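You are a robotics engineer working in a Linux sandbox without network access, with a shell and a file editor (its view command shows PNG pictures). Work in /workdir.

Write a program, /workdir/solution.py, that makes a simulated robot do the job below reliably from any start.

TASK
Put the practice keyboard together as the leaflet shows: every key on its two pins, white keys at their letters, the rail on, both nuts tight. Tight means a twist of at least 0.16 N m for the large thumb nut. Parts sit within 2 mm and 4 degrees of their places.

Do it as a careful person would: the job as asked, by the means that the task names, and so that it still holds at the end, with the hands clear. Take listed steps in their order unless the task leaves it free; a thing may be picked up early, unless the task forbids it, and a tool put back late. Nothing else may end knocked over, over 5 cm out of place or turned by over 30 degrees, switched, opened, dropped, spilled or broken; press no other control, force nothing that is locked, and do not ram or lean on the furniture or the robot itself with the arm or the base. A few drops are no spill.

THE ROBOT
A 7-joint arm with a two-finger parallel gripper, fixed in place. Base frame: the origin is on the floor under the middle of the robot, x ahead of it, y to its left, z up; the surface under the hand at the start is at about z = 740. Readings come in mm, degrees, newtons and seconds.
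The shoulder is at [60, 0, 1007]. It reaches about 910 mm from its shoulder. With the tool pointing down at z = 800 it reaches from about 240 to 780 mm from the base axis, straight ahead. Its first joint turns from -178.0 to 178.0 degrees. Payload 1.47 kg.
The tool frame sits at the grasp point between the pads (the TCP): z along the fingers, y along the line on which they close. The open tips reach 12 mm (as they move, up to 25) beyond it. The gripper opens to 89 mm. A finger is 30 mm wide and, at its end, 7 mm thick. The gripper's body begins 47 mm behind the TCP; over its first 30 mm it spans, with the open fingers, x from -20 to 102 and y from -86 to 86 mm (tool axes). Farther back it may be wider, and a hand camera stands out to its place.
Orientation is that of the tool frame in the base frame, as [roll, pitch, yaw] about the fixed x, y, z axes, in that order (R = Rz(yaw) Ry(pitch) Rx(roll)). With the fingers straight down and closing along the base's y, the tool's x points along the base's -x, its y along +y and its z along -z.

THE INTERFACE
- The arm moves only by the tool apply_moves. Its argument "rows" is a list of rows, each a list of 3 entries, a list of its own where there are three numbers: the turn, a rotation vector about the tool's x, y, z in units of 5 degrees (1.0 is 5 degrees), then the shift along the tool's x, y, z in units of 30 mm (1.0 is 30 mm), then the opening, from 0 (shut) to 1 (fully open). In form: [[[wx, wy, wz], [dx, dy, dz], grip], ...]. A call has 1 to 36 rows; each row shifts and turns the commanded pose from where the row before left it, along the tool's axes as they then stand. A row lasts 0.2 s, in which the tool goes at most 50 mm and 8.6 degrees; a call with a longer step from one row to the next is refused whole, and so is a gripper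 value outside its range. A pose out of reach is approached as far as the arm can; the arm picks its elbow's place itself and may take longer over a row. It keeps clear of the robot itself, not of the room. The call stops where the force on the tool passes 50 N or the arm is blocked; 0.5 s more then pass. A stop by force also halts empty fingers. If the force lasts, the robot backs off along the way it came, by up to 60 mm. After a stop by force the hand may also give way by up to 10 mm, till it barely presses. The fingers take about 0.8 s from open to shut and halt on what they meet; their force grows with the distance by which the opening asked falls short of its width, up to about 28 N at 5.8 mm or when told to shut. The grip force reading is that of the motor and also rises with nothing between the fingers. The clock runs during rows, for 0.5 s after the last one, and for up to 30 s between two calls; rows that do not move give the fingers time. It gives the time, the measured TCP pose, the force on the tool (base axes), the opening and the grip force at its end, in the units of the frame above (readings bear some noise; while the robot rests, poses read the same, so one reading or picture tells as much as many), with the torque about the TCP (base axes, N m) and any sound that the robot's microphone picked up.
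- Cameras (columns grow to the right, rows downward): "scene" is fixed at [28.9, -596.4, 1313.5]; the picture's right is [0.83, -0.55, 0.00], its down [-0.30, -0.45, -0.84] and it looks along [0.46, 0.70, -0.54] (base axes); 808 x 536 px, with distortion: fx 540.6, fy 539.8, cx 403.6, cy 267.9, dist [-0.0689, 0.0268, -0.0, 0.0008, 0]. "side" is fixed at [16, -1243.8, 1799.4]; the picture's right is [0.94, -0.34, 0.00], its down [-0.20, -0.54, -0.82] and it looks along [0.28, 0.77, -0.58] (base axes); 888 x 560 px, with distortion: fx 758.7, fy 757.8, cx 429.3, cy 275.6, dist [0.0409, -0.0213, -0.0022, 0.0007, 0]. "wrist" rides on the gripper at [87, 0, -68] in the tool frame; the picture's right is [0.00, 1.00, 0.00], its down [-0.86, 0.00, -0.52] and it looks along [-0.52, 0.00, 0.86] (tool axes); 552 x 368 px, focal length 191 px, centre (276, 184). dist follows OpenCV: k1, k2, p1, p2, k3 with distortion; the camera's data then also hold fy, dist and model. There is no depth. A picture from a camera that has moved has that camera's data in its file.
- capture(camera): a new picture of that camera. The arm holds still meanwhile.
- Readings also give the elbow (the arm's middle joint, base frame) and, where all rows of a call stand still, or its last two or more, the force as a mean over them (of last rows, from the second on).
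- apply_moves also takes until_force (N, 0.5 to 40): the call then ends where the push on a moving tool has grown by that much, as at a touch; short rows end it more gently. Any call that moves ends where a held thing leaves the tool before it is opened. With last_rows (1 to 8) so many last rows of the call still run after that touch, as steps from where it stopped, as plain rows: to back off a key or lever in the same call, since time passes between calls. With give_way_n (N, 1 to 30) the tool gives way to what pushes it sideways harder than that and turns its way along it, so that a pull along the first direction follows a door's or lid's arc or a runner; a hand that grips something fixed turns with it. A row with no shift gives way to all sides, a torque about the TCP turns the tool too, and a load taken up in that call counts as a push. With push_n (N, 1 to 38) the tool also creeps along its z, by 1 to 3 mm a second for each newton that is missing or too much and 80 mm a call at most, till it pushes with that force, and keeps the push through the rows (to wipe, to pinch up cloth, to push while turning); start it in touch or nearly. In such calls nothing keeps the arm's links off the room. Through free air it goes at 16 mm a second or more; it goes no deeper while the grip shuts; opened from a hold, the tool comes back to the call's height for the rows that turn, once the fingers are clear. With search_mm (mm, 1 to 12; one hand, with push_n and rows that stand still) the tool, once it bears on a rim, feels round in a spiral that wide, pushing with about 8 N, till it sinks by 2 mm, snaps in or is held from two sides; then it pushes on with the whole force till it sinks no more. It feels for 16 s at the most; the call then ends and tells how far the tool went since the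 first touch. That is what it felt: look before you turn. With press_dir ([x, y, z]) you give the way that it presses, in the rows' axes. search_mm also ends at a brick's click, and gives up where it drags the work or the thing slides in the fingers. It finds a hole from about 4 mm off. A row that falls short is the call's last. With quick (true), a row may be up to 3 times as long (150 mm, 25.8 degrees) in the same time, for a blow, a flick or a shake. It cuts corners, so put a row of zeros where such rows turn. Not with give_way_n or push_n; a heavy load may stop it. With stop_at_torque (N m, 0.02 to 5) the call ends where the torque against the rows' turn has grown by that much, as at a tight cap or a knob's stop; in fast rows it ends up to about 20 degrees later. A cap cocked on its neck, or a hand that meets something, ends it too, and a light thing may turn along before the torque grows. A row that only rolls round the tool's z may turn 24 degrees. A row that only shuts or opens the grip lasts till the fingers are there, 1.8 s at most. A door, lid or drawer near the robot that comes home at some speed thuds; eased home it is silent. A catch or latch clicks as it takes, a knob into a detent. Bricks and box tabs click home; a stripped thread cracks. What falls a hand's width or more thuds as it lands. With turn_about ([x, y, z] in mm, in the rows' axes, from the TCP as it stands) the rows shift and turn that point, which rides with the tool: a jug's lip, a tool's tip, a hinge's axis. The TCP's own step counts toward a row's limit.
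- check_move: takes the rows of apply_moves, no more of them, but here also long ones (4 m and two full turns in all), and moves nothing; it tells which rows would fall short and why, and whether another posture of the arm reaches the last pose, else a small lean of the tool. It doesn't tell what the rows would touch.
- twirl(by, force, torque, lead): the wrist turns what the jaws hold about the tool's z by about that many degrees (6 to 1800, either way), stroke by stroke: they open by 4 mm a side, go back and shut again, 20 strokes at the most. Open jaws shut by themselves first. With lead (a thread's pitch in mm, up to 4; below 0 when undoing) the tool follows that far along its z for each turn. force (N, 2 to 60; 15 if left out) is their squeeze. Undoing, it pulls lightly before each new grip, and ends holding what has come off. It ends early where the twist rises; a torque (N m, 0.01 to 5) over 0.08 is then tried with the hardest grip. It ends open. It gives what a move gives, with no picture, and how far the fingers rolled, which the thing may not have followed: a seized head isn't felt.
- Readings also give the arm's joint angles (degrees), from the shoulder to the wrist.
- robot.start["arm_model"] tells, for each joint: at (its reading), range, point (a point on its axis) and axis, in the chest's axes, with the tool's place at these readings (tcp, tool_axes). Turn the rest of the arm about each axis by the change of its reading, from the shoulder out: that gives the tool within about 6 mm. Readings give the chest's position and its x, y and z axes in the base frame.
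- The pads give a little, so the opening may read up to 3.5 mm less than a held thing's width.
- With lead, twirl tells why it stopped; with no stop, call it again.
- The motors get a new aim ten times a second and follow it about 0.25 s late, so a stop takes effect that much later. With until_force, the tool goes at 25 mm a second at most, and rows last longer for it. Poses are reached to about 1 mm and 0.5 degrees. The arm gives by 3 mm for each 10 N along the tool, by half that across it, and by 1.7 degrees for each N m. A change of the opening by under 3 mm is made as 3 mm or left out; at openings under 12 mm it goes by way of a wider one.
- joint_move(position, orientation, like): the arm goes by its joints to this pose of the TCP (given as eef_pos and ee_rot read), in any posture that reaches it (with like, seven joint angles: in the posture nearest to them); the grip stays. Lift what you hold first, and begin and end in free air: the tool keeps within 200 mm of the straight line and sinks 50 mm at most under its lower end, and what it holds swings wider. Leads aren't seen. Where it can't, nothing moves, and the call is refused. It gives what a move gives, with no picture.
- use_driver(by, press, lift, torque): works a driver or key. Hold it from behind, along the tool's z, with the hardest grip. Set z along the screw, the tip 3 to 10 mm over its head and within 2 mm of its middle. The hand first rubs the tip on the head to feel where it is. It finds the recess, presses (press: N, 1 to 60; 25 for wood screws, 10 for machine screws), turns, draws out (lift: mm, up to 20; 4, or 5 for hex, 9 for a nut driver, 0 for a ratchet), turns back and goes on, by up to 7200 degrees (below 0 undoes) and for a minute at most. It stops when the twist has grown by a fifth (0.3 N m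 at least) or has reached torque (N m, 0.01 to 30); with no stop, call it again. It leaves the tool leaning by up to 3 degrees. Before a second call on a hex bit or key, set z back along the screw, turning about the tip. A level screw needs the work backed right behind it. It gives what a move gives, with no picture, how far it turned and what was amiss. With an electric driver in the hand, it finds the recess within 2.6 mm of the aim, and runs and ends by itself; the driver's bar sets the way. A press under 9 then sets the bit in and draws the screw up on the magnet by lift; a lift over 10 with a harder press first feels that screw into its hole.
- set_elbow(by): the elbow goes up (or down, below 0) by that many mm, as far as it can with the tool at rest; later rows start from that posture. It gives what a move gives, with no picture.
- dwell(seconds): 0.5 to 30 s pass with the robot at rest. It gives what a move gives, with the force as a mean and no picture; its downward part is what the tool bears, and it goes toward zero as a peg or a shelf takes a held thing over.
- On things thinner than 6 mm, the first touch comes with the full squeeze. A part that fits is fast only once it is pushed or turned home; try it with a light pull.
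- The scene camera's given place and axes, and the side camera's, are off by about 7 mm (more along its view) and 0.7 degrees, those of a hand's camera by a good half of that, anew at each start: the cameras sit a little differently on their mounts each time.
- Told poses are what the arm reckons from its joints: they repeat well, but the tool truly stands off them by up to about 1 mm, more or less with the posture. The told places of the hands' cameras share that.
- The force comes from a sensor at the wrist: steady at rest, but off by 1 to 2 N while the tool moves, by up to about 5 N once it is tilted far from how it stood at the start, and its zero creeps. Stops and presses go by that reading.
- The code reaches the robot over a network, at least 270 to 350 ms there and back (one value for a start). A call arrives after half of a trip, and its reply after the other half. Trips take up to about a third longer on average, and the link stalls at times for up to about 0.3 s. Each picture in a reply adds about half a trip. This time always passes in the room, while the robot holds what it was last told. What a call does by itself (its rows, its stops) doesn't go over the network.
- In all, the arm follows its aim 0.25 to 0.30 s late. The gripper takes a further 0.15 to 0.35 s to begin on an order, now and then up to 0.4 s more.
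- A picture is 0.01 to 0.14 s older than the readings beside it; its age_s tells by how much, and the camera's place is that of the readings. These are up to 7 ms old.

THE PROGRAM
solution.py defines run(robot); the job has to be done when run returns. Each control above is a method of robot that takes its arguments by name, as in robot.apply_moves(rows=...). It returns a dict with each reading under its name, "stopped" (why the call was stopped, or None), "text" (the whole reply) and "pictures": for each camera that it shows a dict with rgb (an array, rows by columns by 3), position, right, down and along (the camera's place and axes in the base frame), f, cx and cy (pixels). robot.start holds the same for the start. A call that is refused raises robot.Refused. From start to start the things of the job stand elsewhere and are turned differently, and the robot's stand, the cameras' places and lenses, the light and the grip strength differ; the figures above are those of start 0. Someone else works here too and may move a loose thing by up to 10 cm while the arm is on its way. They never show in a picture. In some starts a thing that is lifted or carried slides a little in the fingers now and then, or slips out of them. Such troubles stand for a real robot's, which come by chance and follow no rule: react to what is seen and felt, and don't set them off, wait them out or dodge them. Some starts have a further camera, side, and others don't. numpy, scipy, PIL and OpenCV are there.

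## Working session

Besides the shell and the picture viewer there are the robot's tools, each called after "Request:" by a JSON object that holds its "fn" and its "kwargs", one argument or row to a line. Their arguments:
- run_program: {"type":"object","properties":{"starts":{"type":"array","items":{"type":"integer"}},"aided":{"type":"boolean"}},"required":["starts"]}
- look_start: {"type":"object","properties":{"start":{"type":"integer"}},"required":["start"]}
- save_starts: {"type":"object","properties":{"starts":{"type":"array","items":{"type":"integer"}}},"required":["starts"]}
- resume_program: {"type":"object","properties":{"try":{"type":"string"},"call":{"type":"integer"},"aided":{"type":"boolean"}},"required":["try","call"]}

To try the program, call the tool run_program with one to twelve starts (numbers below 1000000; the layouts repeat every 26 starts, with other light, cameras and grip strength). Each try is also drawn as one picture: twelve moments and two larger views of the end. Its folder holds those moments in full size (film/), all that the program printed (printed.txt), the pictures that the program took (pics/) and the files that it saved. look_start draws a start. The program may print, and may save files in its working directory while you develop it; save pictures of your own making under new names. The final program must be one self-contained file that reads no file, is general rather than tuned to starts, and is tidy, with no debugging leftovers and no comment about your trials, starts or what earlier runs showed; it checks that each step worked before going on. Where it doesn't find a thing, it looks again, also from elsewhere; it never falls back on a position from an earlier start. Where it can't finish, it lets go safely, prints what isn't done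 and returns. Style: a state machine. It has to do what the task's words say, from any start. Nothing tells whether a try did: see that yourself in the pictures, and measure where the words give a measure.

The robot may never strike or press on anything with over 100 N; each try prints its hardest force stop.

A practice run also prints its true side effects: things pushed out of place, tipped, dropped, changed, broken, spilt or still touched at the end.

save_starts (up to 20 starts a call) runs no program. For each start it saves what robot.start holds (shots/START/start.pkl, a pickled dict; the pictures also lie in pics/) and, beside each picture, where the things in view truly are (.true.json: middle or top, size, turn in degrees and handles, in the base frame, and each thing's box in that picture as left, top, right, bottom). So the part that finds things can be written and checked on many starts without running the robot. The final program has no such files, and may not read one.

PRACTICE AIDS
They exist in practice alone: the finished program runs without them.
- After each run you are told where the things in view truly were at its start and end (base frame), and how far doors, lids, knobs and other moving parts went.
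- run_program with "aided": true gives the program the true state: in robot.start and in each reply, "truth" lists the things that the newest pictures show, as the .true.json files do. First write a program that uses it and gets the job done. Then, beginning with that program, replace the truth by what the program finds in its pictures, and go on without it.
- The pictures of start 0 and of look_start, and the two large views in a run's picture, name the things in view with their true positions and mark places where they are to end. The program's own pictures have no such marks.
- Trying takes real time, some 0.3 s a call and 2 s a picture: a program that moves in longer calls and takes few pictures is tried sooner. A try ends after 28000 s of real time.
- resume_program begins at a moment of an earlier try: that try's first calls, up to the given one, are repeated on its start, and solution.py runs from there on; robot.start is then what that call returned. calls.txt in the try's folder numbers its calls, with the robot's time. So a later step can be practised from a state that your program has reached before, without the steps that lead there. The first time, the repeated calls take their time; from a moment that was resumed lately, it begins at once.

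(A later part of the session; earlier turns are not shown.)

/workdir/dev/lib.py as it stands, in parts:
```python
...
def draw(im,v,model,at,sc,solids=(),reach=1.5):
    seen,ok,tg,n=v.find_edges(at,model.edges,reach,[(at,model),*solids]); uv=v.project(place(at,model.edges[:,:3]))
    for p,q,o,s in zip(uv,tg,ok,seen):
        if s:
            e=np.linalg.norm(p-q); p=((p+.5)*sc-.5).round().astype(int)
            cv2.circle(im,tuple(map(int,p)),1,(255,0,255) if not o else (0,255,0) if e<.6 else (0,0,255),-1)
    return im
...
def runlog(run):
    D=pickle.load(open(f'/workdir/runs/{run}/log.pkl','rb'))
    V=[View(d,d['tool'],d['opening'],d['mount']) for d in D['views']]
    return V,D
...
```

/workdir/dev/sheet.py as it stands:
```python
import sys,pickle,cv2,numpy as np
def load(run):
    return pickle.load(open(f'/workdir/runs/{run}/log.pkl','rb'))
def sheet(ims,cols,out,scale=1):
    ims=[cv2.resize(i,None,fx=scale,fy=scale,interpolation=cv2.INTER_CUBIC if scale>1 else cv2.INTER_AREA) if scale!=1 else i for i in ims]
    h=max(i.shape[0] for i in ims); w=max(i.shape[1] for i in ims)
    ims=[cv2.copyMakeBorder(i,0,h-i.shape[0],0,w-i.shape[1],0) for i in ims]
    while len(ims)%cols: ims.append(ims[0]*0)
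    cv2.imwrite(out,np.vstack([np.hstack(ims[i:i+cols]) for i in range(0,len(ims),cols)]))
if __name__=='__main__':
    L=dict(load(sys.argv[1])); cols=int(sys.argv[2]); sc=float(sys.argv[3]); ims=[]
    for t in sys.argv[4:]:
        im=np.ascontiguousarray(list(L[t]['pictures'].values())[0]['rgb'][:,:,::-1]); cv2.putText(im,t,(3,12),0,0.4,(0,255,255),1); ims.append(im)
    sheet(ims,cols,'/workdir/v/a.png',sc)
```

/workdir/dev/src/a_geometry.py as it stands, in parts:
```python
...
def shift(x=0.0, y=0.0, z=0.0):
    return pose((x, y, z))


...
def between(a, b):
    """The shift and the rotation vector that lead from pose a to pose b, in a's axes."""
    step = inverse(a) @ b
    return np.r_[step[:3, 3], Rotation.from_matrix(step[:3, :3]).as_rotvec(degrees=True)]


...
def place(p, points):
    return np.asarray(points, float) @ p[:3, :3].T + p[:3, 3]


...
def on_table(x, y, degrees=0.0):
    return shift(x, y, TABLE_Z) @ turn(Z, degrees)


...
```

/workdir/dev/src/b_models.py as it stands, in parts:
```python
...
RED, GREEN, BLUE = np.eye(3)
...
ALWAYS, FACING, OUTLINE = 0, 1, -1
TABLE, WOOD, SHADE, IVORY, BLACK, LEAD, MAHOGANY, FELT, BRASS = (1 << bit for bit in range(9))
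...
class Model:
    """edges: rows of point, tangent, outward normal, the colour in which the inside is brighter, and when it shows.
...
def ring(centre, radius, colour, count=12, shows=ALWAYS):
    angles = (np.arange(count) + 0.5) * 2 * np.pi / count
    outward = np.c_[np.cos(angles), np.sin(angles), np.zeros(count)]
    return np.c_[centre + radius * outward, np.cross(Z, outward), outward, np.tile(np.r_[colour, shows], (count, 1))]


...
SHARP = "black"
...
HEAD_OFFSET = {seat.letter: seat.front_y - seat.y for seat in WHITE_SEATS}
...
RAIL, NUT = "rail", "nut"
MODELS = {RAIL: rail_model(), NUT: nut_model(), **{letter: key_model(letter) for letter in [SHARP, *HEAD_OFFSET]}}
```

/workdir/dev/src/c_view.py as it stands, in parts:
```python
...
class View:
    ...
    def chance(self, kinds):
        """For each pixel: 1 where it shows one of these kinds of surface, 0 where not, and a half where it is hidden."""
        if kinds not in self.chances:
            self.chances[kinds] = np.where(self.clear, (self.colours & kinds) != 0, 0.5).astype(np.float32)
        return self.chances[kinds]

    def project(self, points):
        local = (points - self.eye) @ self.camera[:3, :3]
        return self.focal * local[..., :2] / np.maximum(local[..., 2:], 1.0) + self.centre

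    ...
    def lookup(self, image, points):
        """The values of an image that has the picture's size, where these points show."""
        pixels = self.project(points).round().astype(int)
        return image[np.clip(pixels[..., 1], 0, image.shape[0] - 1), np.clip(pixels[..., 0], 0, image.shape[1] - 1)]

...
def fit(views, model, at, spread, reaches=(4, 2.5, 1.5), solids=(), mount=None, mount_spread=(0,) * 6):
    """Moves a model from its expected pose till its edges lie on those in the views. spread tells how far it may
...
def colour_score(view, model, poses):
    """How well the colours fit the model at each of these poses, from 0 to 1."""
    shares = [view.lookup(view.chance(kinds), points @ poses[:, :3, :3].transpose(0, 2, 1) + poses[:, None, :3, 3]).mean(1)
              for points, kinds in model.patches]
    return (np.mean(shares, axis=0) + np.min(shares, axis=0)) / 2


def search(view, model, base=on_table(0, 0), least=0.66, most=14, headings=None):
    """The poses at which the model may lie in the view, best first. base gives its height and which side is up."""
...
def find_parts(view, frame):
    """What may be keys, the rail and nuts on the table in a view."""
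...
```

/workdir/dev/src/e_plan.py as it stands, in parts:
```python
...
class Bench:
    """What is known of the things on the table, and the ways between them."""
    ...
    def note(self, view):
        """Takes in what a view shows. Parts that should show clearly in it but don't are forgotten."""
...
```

View /workdir/v/a.png

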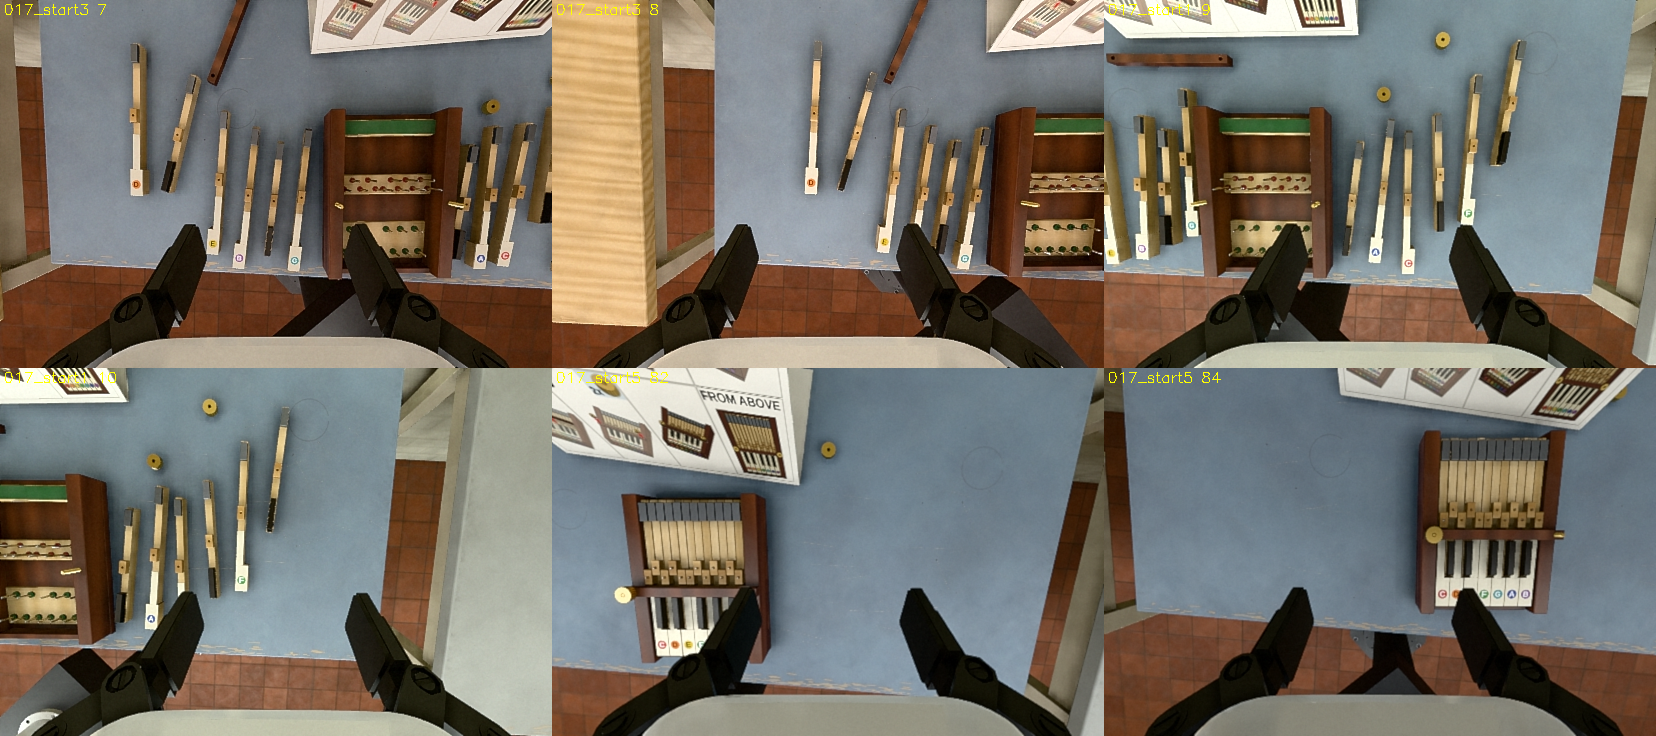

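```bash
cd /workdir/dev; nproc; cat > reg.py <<'EOF'
# survey regression: replays the first survey of logged runs through Bench.note and compares with the truth
from lib import *
import time,re
from multiprocessing import Pool
def log(*a): pass
import lib; lib.log=log
def true_parts(T):
    out=[]
    for t in T or []:
        n=t['name']; c=np.array(t['centre'],float)
        if 'rail' in n: out.append((RAIL,on_table(*c[:2],t['yaw']),t))
        elif 'nut' in n: out.append((NUT,on_table(*c[:2],0),t))
        elif n=='black key': out.append((SHARP,on_table(*c[:2],t['yaw']+90),t))
        elif n.startswith('white'): L=n.split()[1].upper(); out.append((L,on_table(*c[:2],t['yaw']+90)@shift(9.7,-HEAD_OFFSET[L]*(abs(HEAD_OFFSET[L])>0),0),t))
    return out
def survey_idx(run,k=0):
    t=open(f'/workdir/runs/{run}/log.txt').read()
    blk=[b for b in re.split(r'^(?=#)',t,flags=re.M) if ' SURVEY' in b.split('\n')[0]][k]
    return [int(x) for x in re.findall(r'\[pic (\d+)\]',blk)]
def one(run):
    V,D=runlog(run); idx=survey_idx(run); t0=time.time()
    b=Bench(None); b.frame=D['frame']; b.leaflet=D['leaflet']
    tr=[]; hits={}
    for i in idx:
        for p in true_parts(D['views'][i]['truth']):
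            if not any(np.linalg.norm(p[1][:2,3]-q[1][:2,3])<3 for q in tr): tr.append(p)
    for i in idx: b.note(V[i])
    same=lambda p,q:(p.name==q[0]) and np.linalg.norm(p.at[:2,3]-q[1][:2,3])<10
    miss=[f'{q[0]}{between(b.frame,q[1])[:2].round()}' for q in tr if not any(same(p,q) for p in b.parts)]
    ghost=[f'{p.name}{between(b.frame,p.at)[[0,1,5]].round()}{p.trust:.1f}' for p in b.parts if not any(same(p,q) for q in tr)]
    return f'{run} {len(tr)} {time.time()-t0:.0f}s miss {miss} ghost {ghost}'
if __name__=='__main__':
    runs=sorted(d.split('/')[-1] for a in sys.argv[1:] for d in glob.glob(f'/workdir/runs/{a}*'))
    with Pool(4) as p:
        for r in p.imap(one,runs): print(r)
EOF
OMP_NUM_THREADS=1 python reg.py 016 017
python - <<'EOF'
from reg import *
for run,i,nm,kind,y in (('017_start3',7,'E','D',None),('017_start3',8,'E','D',None),('017_start1',9,SHARP,SHARP,-305),('017_start1',10,SHARP,SHARP,-305)):
    V,D=runlog(run); v=V[i]; fr=D['frame']
    q=[p for p in true_parts(D['views'][i]['truth']) if p[0]==nm and (y is None or abs(between(fr,p[1])[1]-y)<25)][0]
    f=fit([v],MODELS[nm],q[1],(4,3,0,0,0,3)); print(run,i,between(fr,q[1]).round(),'fit',f.match,between(q[1],f.at),'score',colour_score(v,MODELS[nm],f.at[None]),colour_score(v,MODELS[kind],f.at[None]),[v.lookup(v.chance(k),place(f.at,p)).mean().round(2) for p,k in MODELS[kind].patches])
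    c=search(v,MODELS[kind],most=40); print(len(c),[(j,between(f.at,a)[[0,1,5]].round()) for j,a in enumerate(c) if np.linalg.norm(between(f.at,a)[:2])<40])
    print([(p.name,between(f.at,p.at)[[0,1,5]].round(),round(p.trust,2)) for p in find_parts(v,fr) if np.linalg.norm(between(f.at,p.at)[:2])<70])
EOF
```

```text
2
016_start13 15 42s miss [] ghost []
016_start16 15 37s miss [] ghost []
017_start1 15 40s miss ['black[  39. -311.]'] ghost []
017_start11 15 39s miss [] ghost []
017_start12 15 38s miss [] ghost []
017_start14 15 35s miss [] ghost []
017_start2 15 37s miss [] ghost []
017_start3 15 36s miss ['E[ 31. 304.]', 'rail[307. 273.]'] ghost []
017_start4 15 41s miss [] ghost []
017_start5 15 37s miss ['rail[165. 252.]'] ghost ['rail[159. 194.  83.]2.6']
017_start6 15 40s miss [] ghost []
017_start7 15 35s miss [] ghost []
017_start8 15 20s miss [] ghost ['nut[338.  12. -40.]2.4']
017_start9 15 21s miss [] ghost []
017_start3 7 [ 31. 304.   0.   0.   0.  -5.] fit 0.9466666666666667 [-0.29  0.3   0.   -0.    0.   -0.58] score [1.] [1.] [np.float32(1.0), np.float32(1.0), np.float32(1.0), np.float32(1.0)]
7 [(3, array([-0.,  0.,  0.])), (6, array([-37.,   2.,   3.]))]
[('B', array([-24., -56.,  -1.]), np.float64(3.3)), ('E', array([-0., -0., -0.]), np.float64(3.25))]
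017_start3 8 [ 31. 304.   0.   0.   0.  -5.] fit 0.9545454545454546 [-0.6   0.29  0.   -0.    0.   -0.49] score [1.] [1.] [np.float32(1.0), np.float32(1.0), np.float32(1.0), np.float32(1.0)]
3 [(1, array([-1., -0., -0.]))]
[('E', array([-0., -0., -0.]), np.float64(3.25)), ('nut', array([ -1.,  -4., -43.]), np.float64(2.54))]
017_start1 9 [  39. -311.    0.    0.    0.    2.] fit 1.0 [-0.72  0.64  0.   -0.   -0.    0.32] score [0.8] [0.8] [np.float32(1.0), np.float32(1.0), np.float32(1.0), np.float32(1.0), np.float32(0.67)]
40 [(20, array([ 4., -1., -0.])), (38, array([  11.,    1., -178.]))]
[]
017_start1 10 [  39. -311.    0.    0.    0.    2.] fit 1.0 [-0.85  0.63 -0.    0.    0.    0.15] score [1.] [1.] [np.float32(1.0), np.float32(1.0), np.float32(1.0), np.float32(1.0), np.float32(1.0)]
40 [(25, array([ 2., -2.,  1.]))]
[]
```

```bash
cd /workdir/dev; python - <<'EOF'
from reg import *
ims=[]
for run,i in (('017_start1',9),('017_start1',10),('017_start5',7)):
    V,D=runlog(run); v=V[i]; fr=D['frame']
    c=search(v,MODELS[SHARP],most=40); im=bgr(v,2)
    for j,a in enumerate(c):
        p=(v.project(place(a,[[-110,0,25],[110,0,20]]))*2).astype(int); cv2.arrowedLine(im,tuple(map(int,p[1])),tuple(map(int,p[0])),(0,0,255) if j<14 else (255,0,255),1,tipLength=.05)
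    print([round(float(s),2) for s in colour_score(v,MODELS[SHARP],np.array(c))])
    ims.append(im)
    k=v.colours; pal={TABLE:(200,120,60),WOOD:(80,190,240),SHADE:(30,110,140),IVORY:(255,255,255),BLACK:(0,0,0),LEAD:(128,128,128),MAHOGANY:(30,30,150),BRASS:(0,255,255)}
    m=np.full(v.rgb.shape,(255,0,255),np.uint8)
    for kk in (SHADE,MAHOGANY,LEAD,TABLE,BLACK,IVORY,WOOD,BRASS): m[(k&kk)!=0]=pal[kk]
    if i==10: cm=cv2.resize(m,None,fx=2,fy=2,interpolation=cv2.INTER_NEAREST)
sheet([ims[1],cm,ims[0],ims[2]],2,'/workdir/v/a.png')
EOF
```

```text
[1.0, 1.0, 0.89, 1.0, 0.9, 0.95, 1.0, 1.0, 0.88, 1.0, 1.0, 0.95, 0.95, 1.0, 0.89, 1.0, 1.0, 1.0, 0.79, 1.0, 1.0, 1.0, 0.69, 0.9, 0.67, 0.53, 0.6, 0.87, 0.84, 0.73, 0.82, 0.69, 0.8, 0.8, 0.65, 0.63, 0.69, 0.75, 0.75, 0.73]
[1.0, 1.0, 1.0, 0.95, 0.95, 1.0, 1.0, 1.0, 1.0, 1.0, 0.95, 1.0, 1.0, 1.0, 1.0, 1.0, 1.0, 1.0, 1.0, 1.0, 1.0, 0.8, 0.9, 0.9, 1.0, 1.0, 0.77, 0.87, 0.87, 0.77, 0.87, 0.85, 0.83, 0.82, 0.82, 0.75, 0.62, 0.78, 0.77, 0.72]
[1.0, 0.9, 0.72, 0.75, 0.75, 0.71, 0.7, 0.67, 0.67, 0.67]
```

View /workdir/v/a.png

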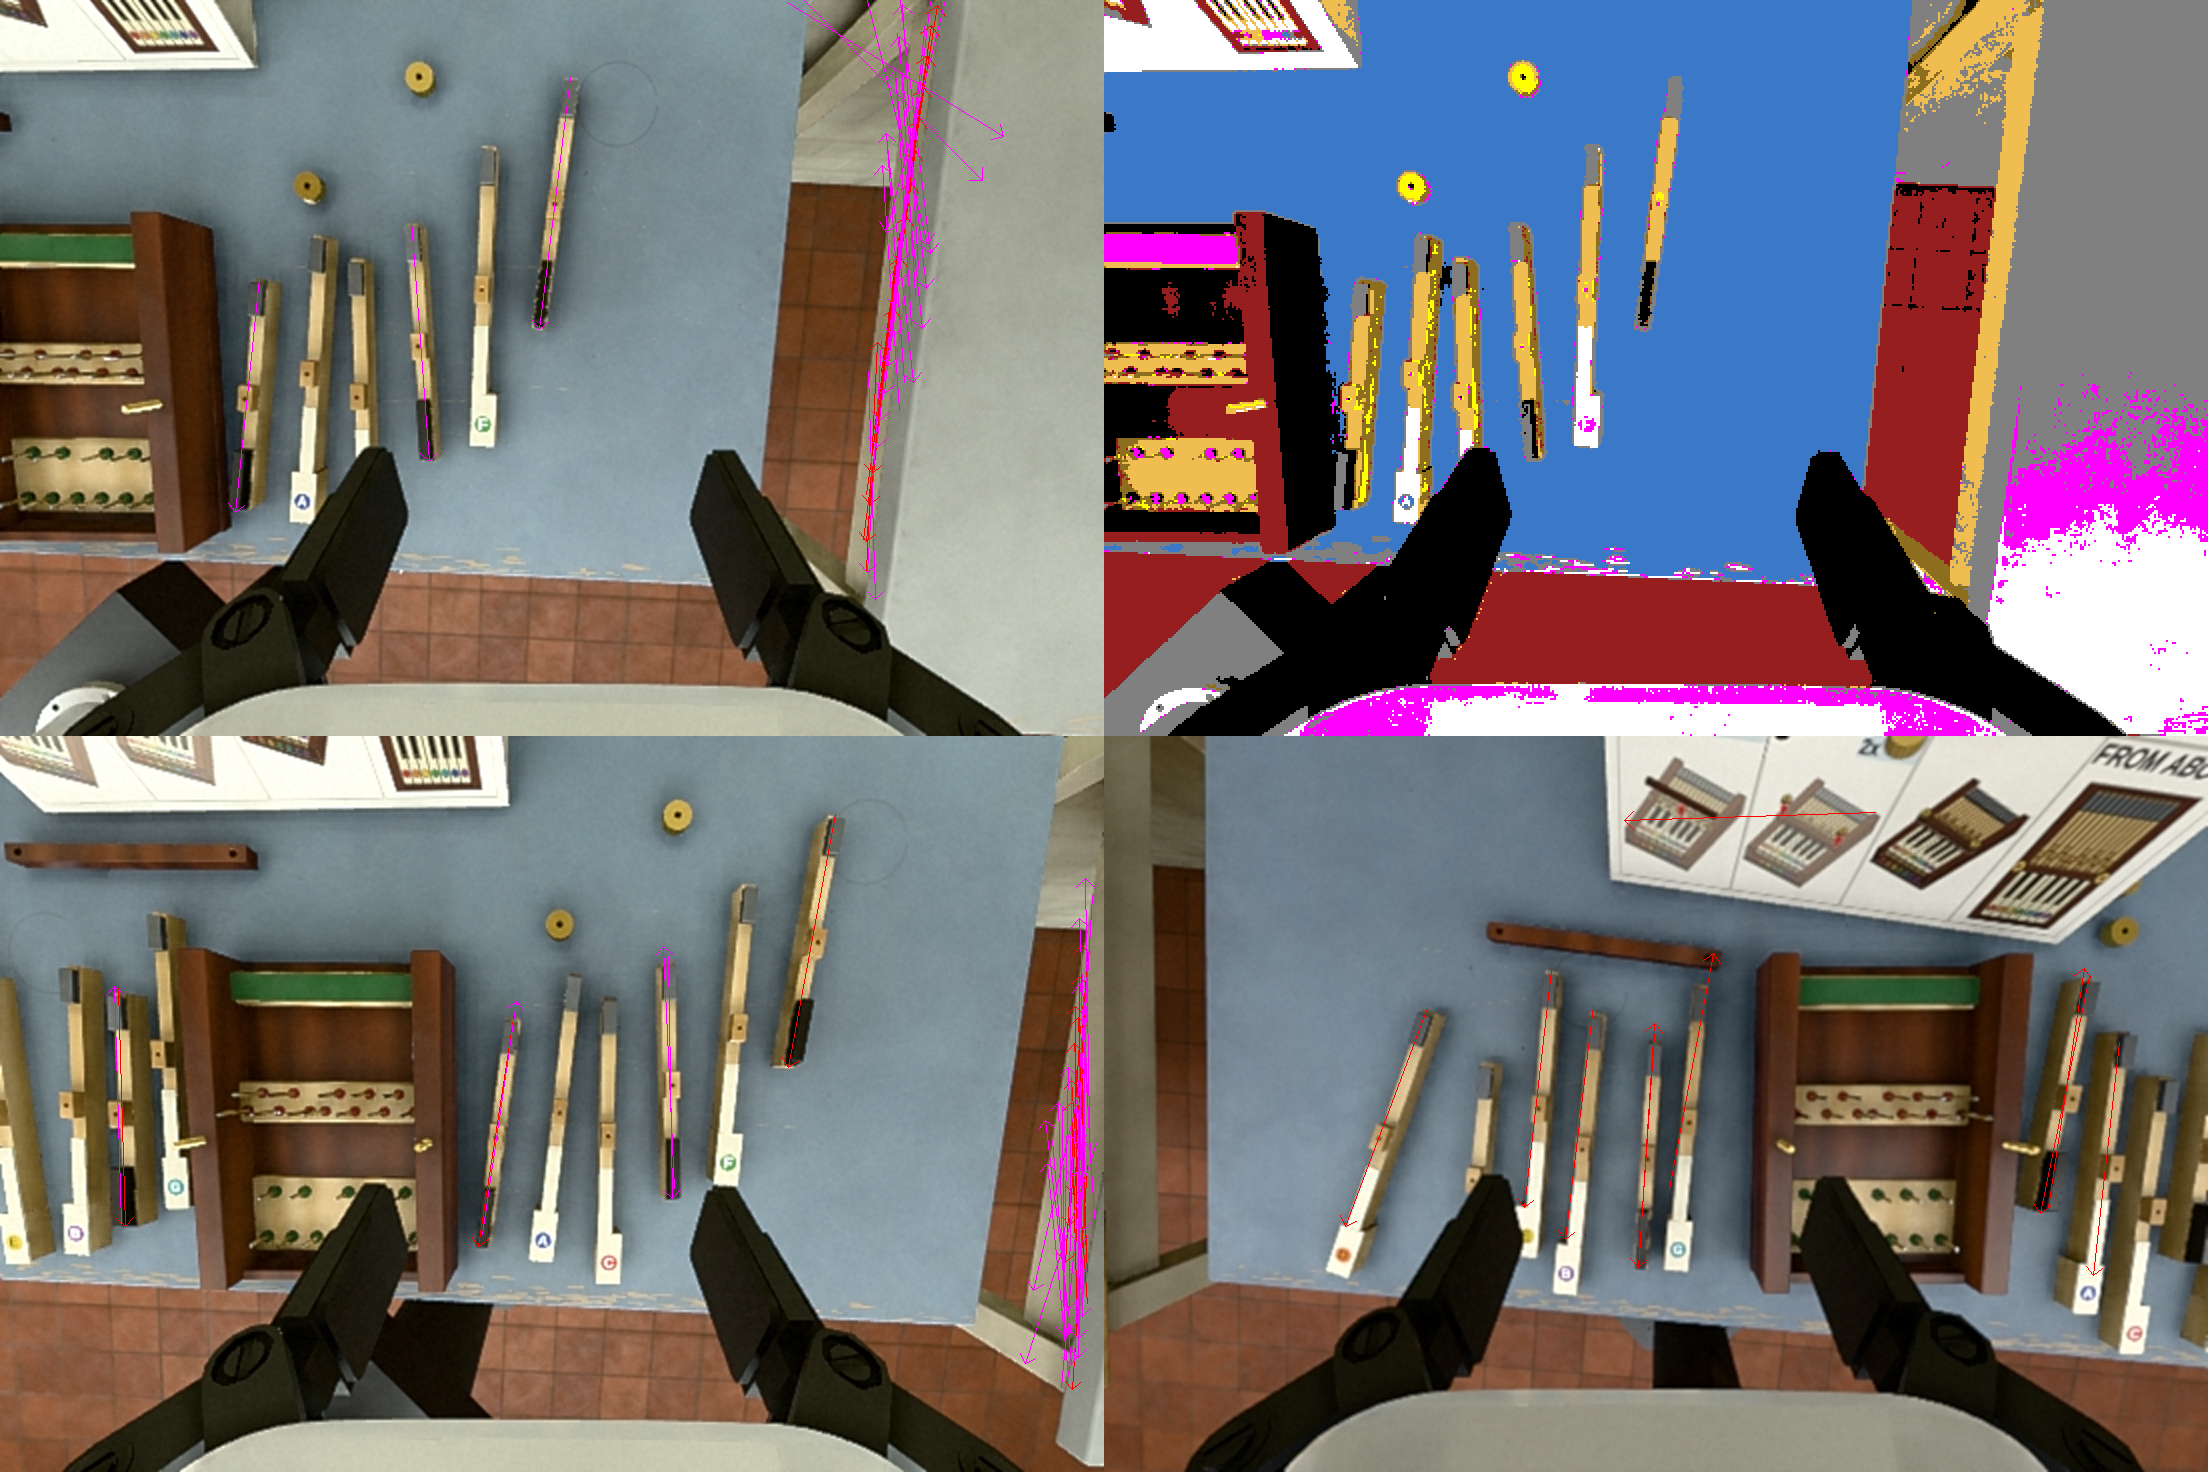

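```bash
cd /workdir/dev; cp -r src src_017; python - <<'EOF'
from reg import *
# measure the flipped nut's rim height, collar radius
V,D=runlog('017_start12')
t=open('/workdir/runs/017_start12/log.txt').read()
idx=[i for i in range(84,117) if np.linalg.norm(V[i].eye-[670,305,746])<200]; print(idx,[round(float(np.linalg.norm(V[i].eye-[670,305,746]))) for i in idx])
def mk(zr,rc,zc=12):
    e=[ring((0,0,zr),12.5,RED-BLUE,28,OUTLINE),ring((0,0,zr),12.5,RED,14,FACING),ring((0,0,zc),2.95,-RED,16),ring((0,0,zc),rc,RED,16,FACING),ring((0,0,zr),rc,-RED,16,FACING)]
    return Model(np.vstack(e),MODELS[NUT].patches,[((-8,-8,.5),(8,8,zr-.5))],1.0)
for zr in (7,8,8.5,9,9.5,10):
    print(zr,[ (rc,np.mean([fit([V[i]],mk(zr,rc),on_table(670,305),(4,4,0,0,0,0),(8,5,3,1.5)).match for i in idx[:6]]).round(2)) for rc in (6,6.5,7,7.5,8)])
i=idx[0]; ims=[]
for i in idx[:4]:
    m=mk(8.5,7); f=fit([V[i]],m,on_table(670,305),(4,4,0,0,0,0),(8,5,3,1.5)); im=draw(bgr(V[i],8),V[i],m,f.at,8); c=(V[i].project(f.at[:3,3])*8).astype(int); ims.append(im[c[1]-200:c[1]+200,c[0]-200:c[0]+200])
sheet(ims,4,'/workdir/v/a.png')
EOF
```

```text
[85, 92, 93, 95, 104, 113] [185, 185, 125, 185, 184, 185]
7 [(6, np.float64(0.65)), (6.5, np.float64(0.75)), (7, np.float64(0.87)), (7.5, np.float64(0.92)), (8, np.float64(0.87))]
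8 [(6, np.float64(0.69)), (6.5, np.float64(0.78)), (7, np.float64(0.93)), (7.5, np.float64(0.96)), (8, np.float64(0.94))]
8.5 [(6, np.float64(0.7)), (6.5, np.float64(0.81)), (7, np.float64(0.93)), (7.5, np.float64(0.97)), (8, np.float64(0.95))]
9 [(6, np.float64(0.7)), (6.5, np.float64(0.81)), (7, np.float64(0.93)), (7.5, np.float64(0.97)), (8, np.float64(0.95))]
9.5 [(6, np.float64(0.7)), (6.5, np.float64(0.82)), (7, np.float64(0.93)), (7.5, np.float64(0.97)), (8, np.float64(0.92))]
10 [(6, np.float64(0.7)), (6.5, np.float64(0.8)), (7, np.float64(0.91)), (7.5, np.float64(0.96)), (8, np.float64(0.87))]
```

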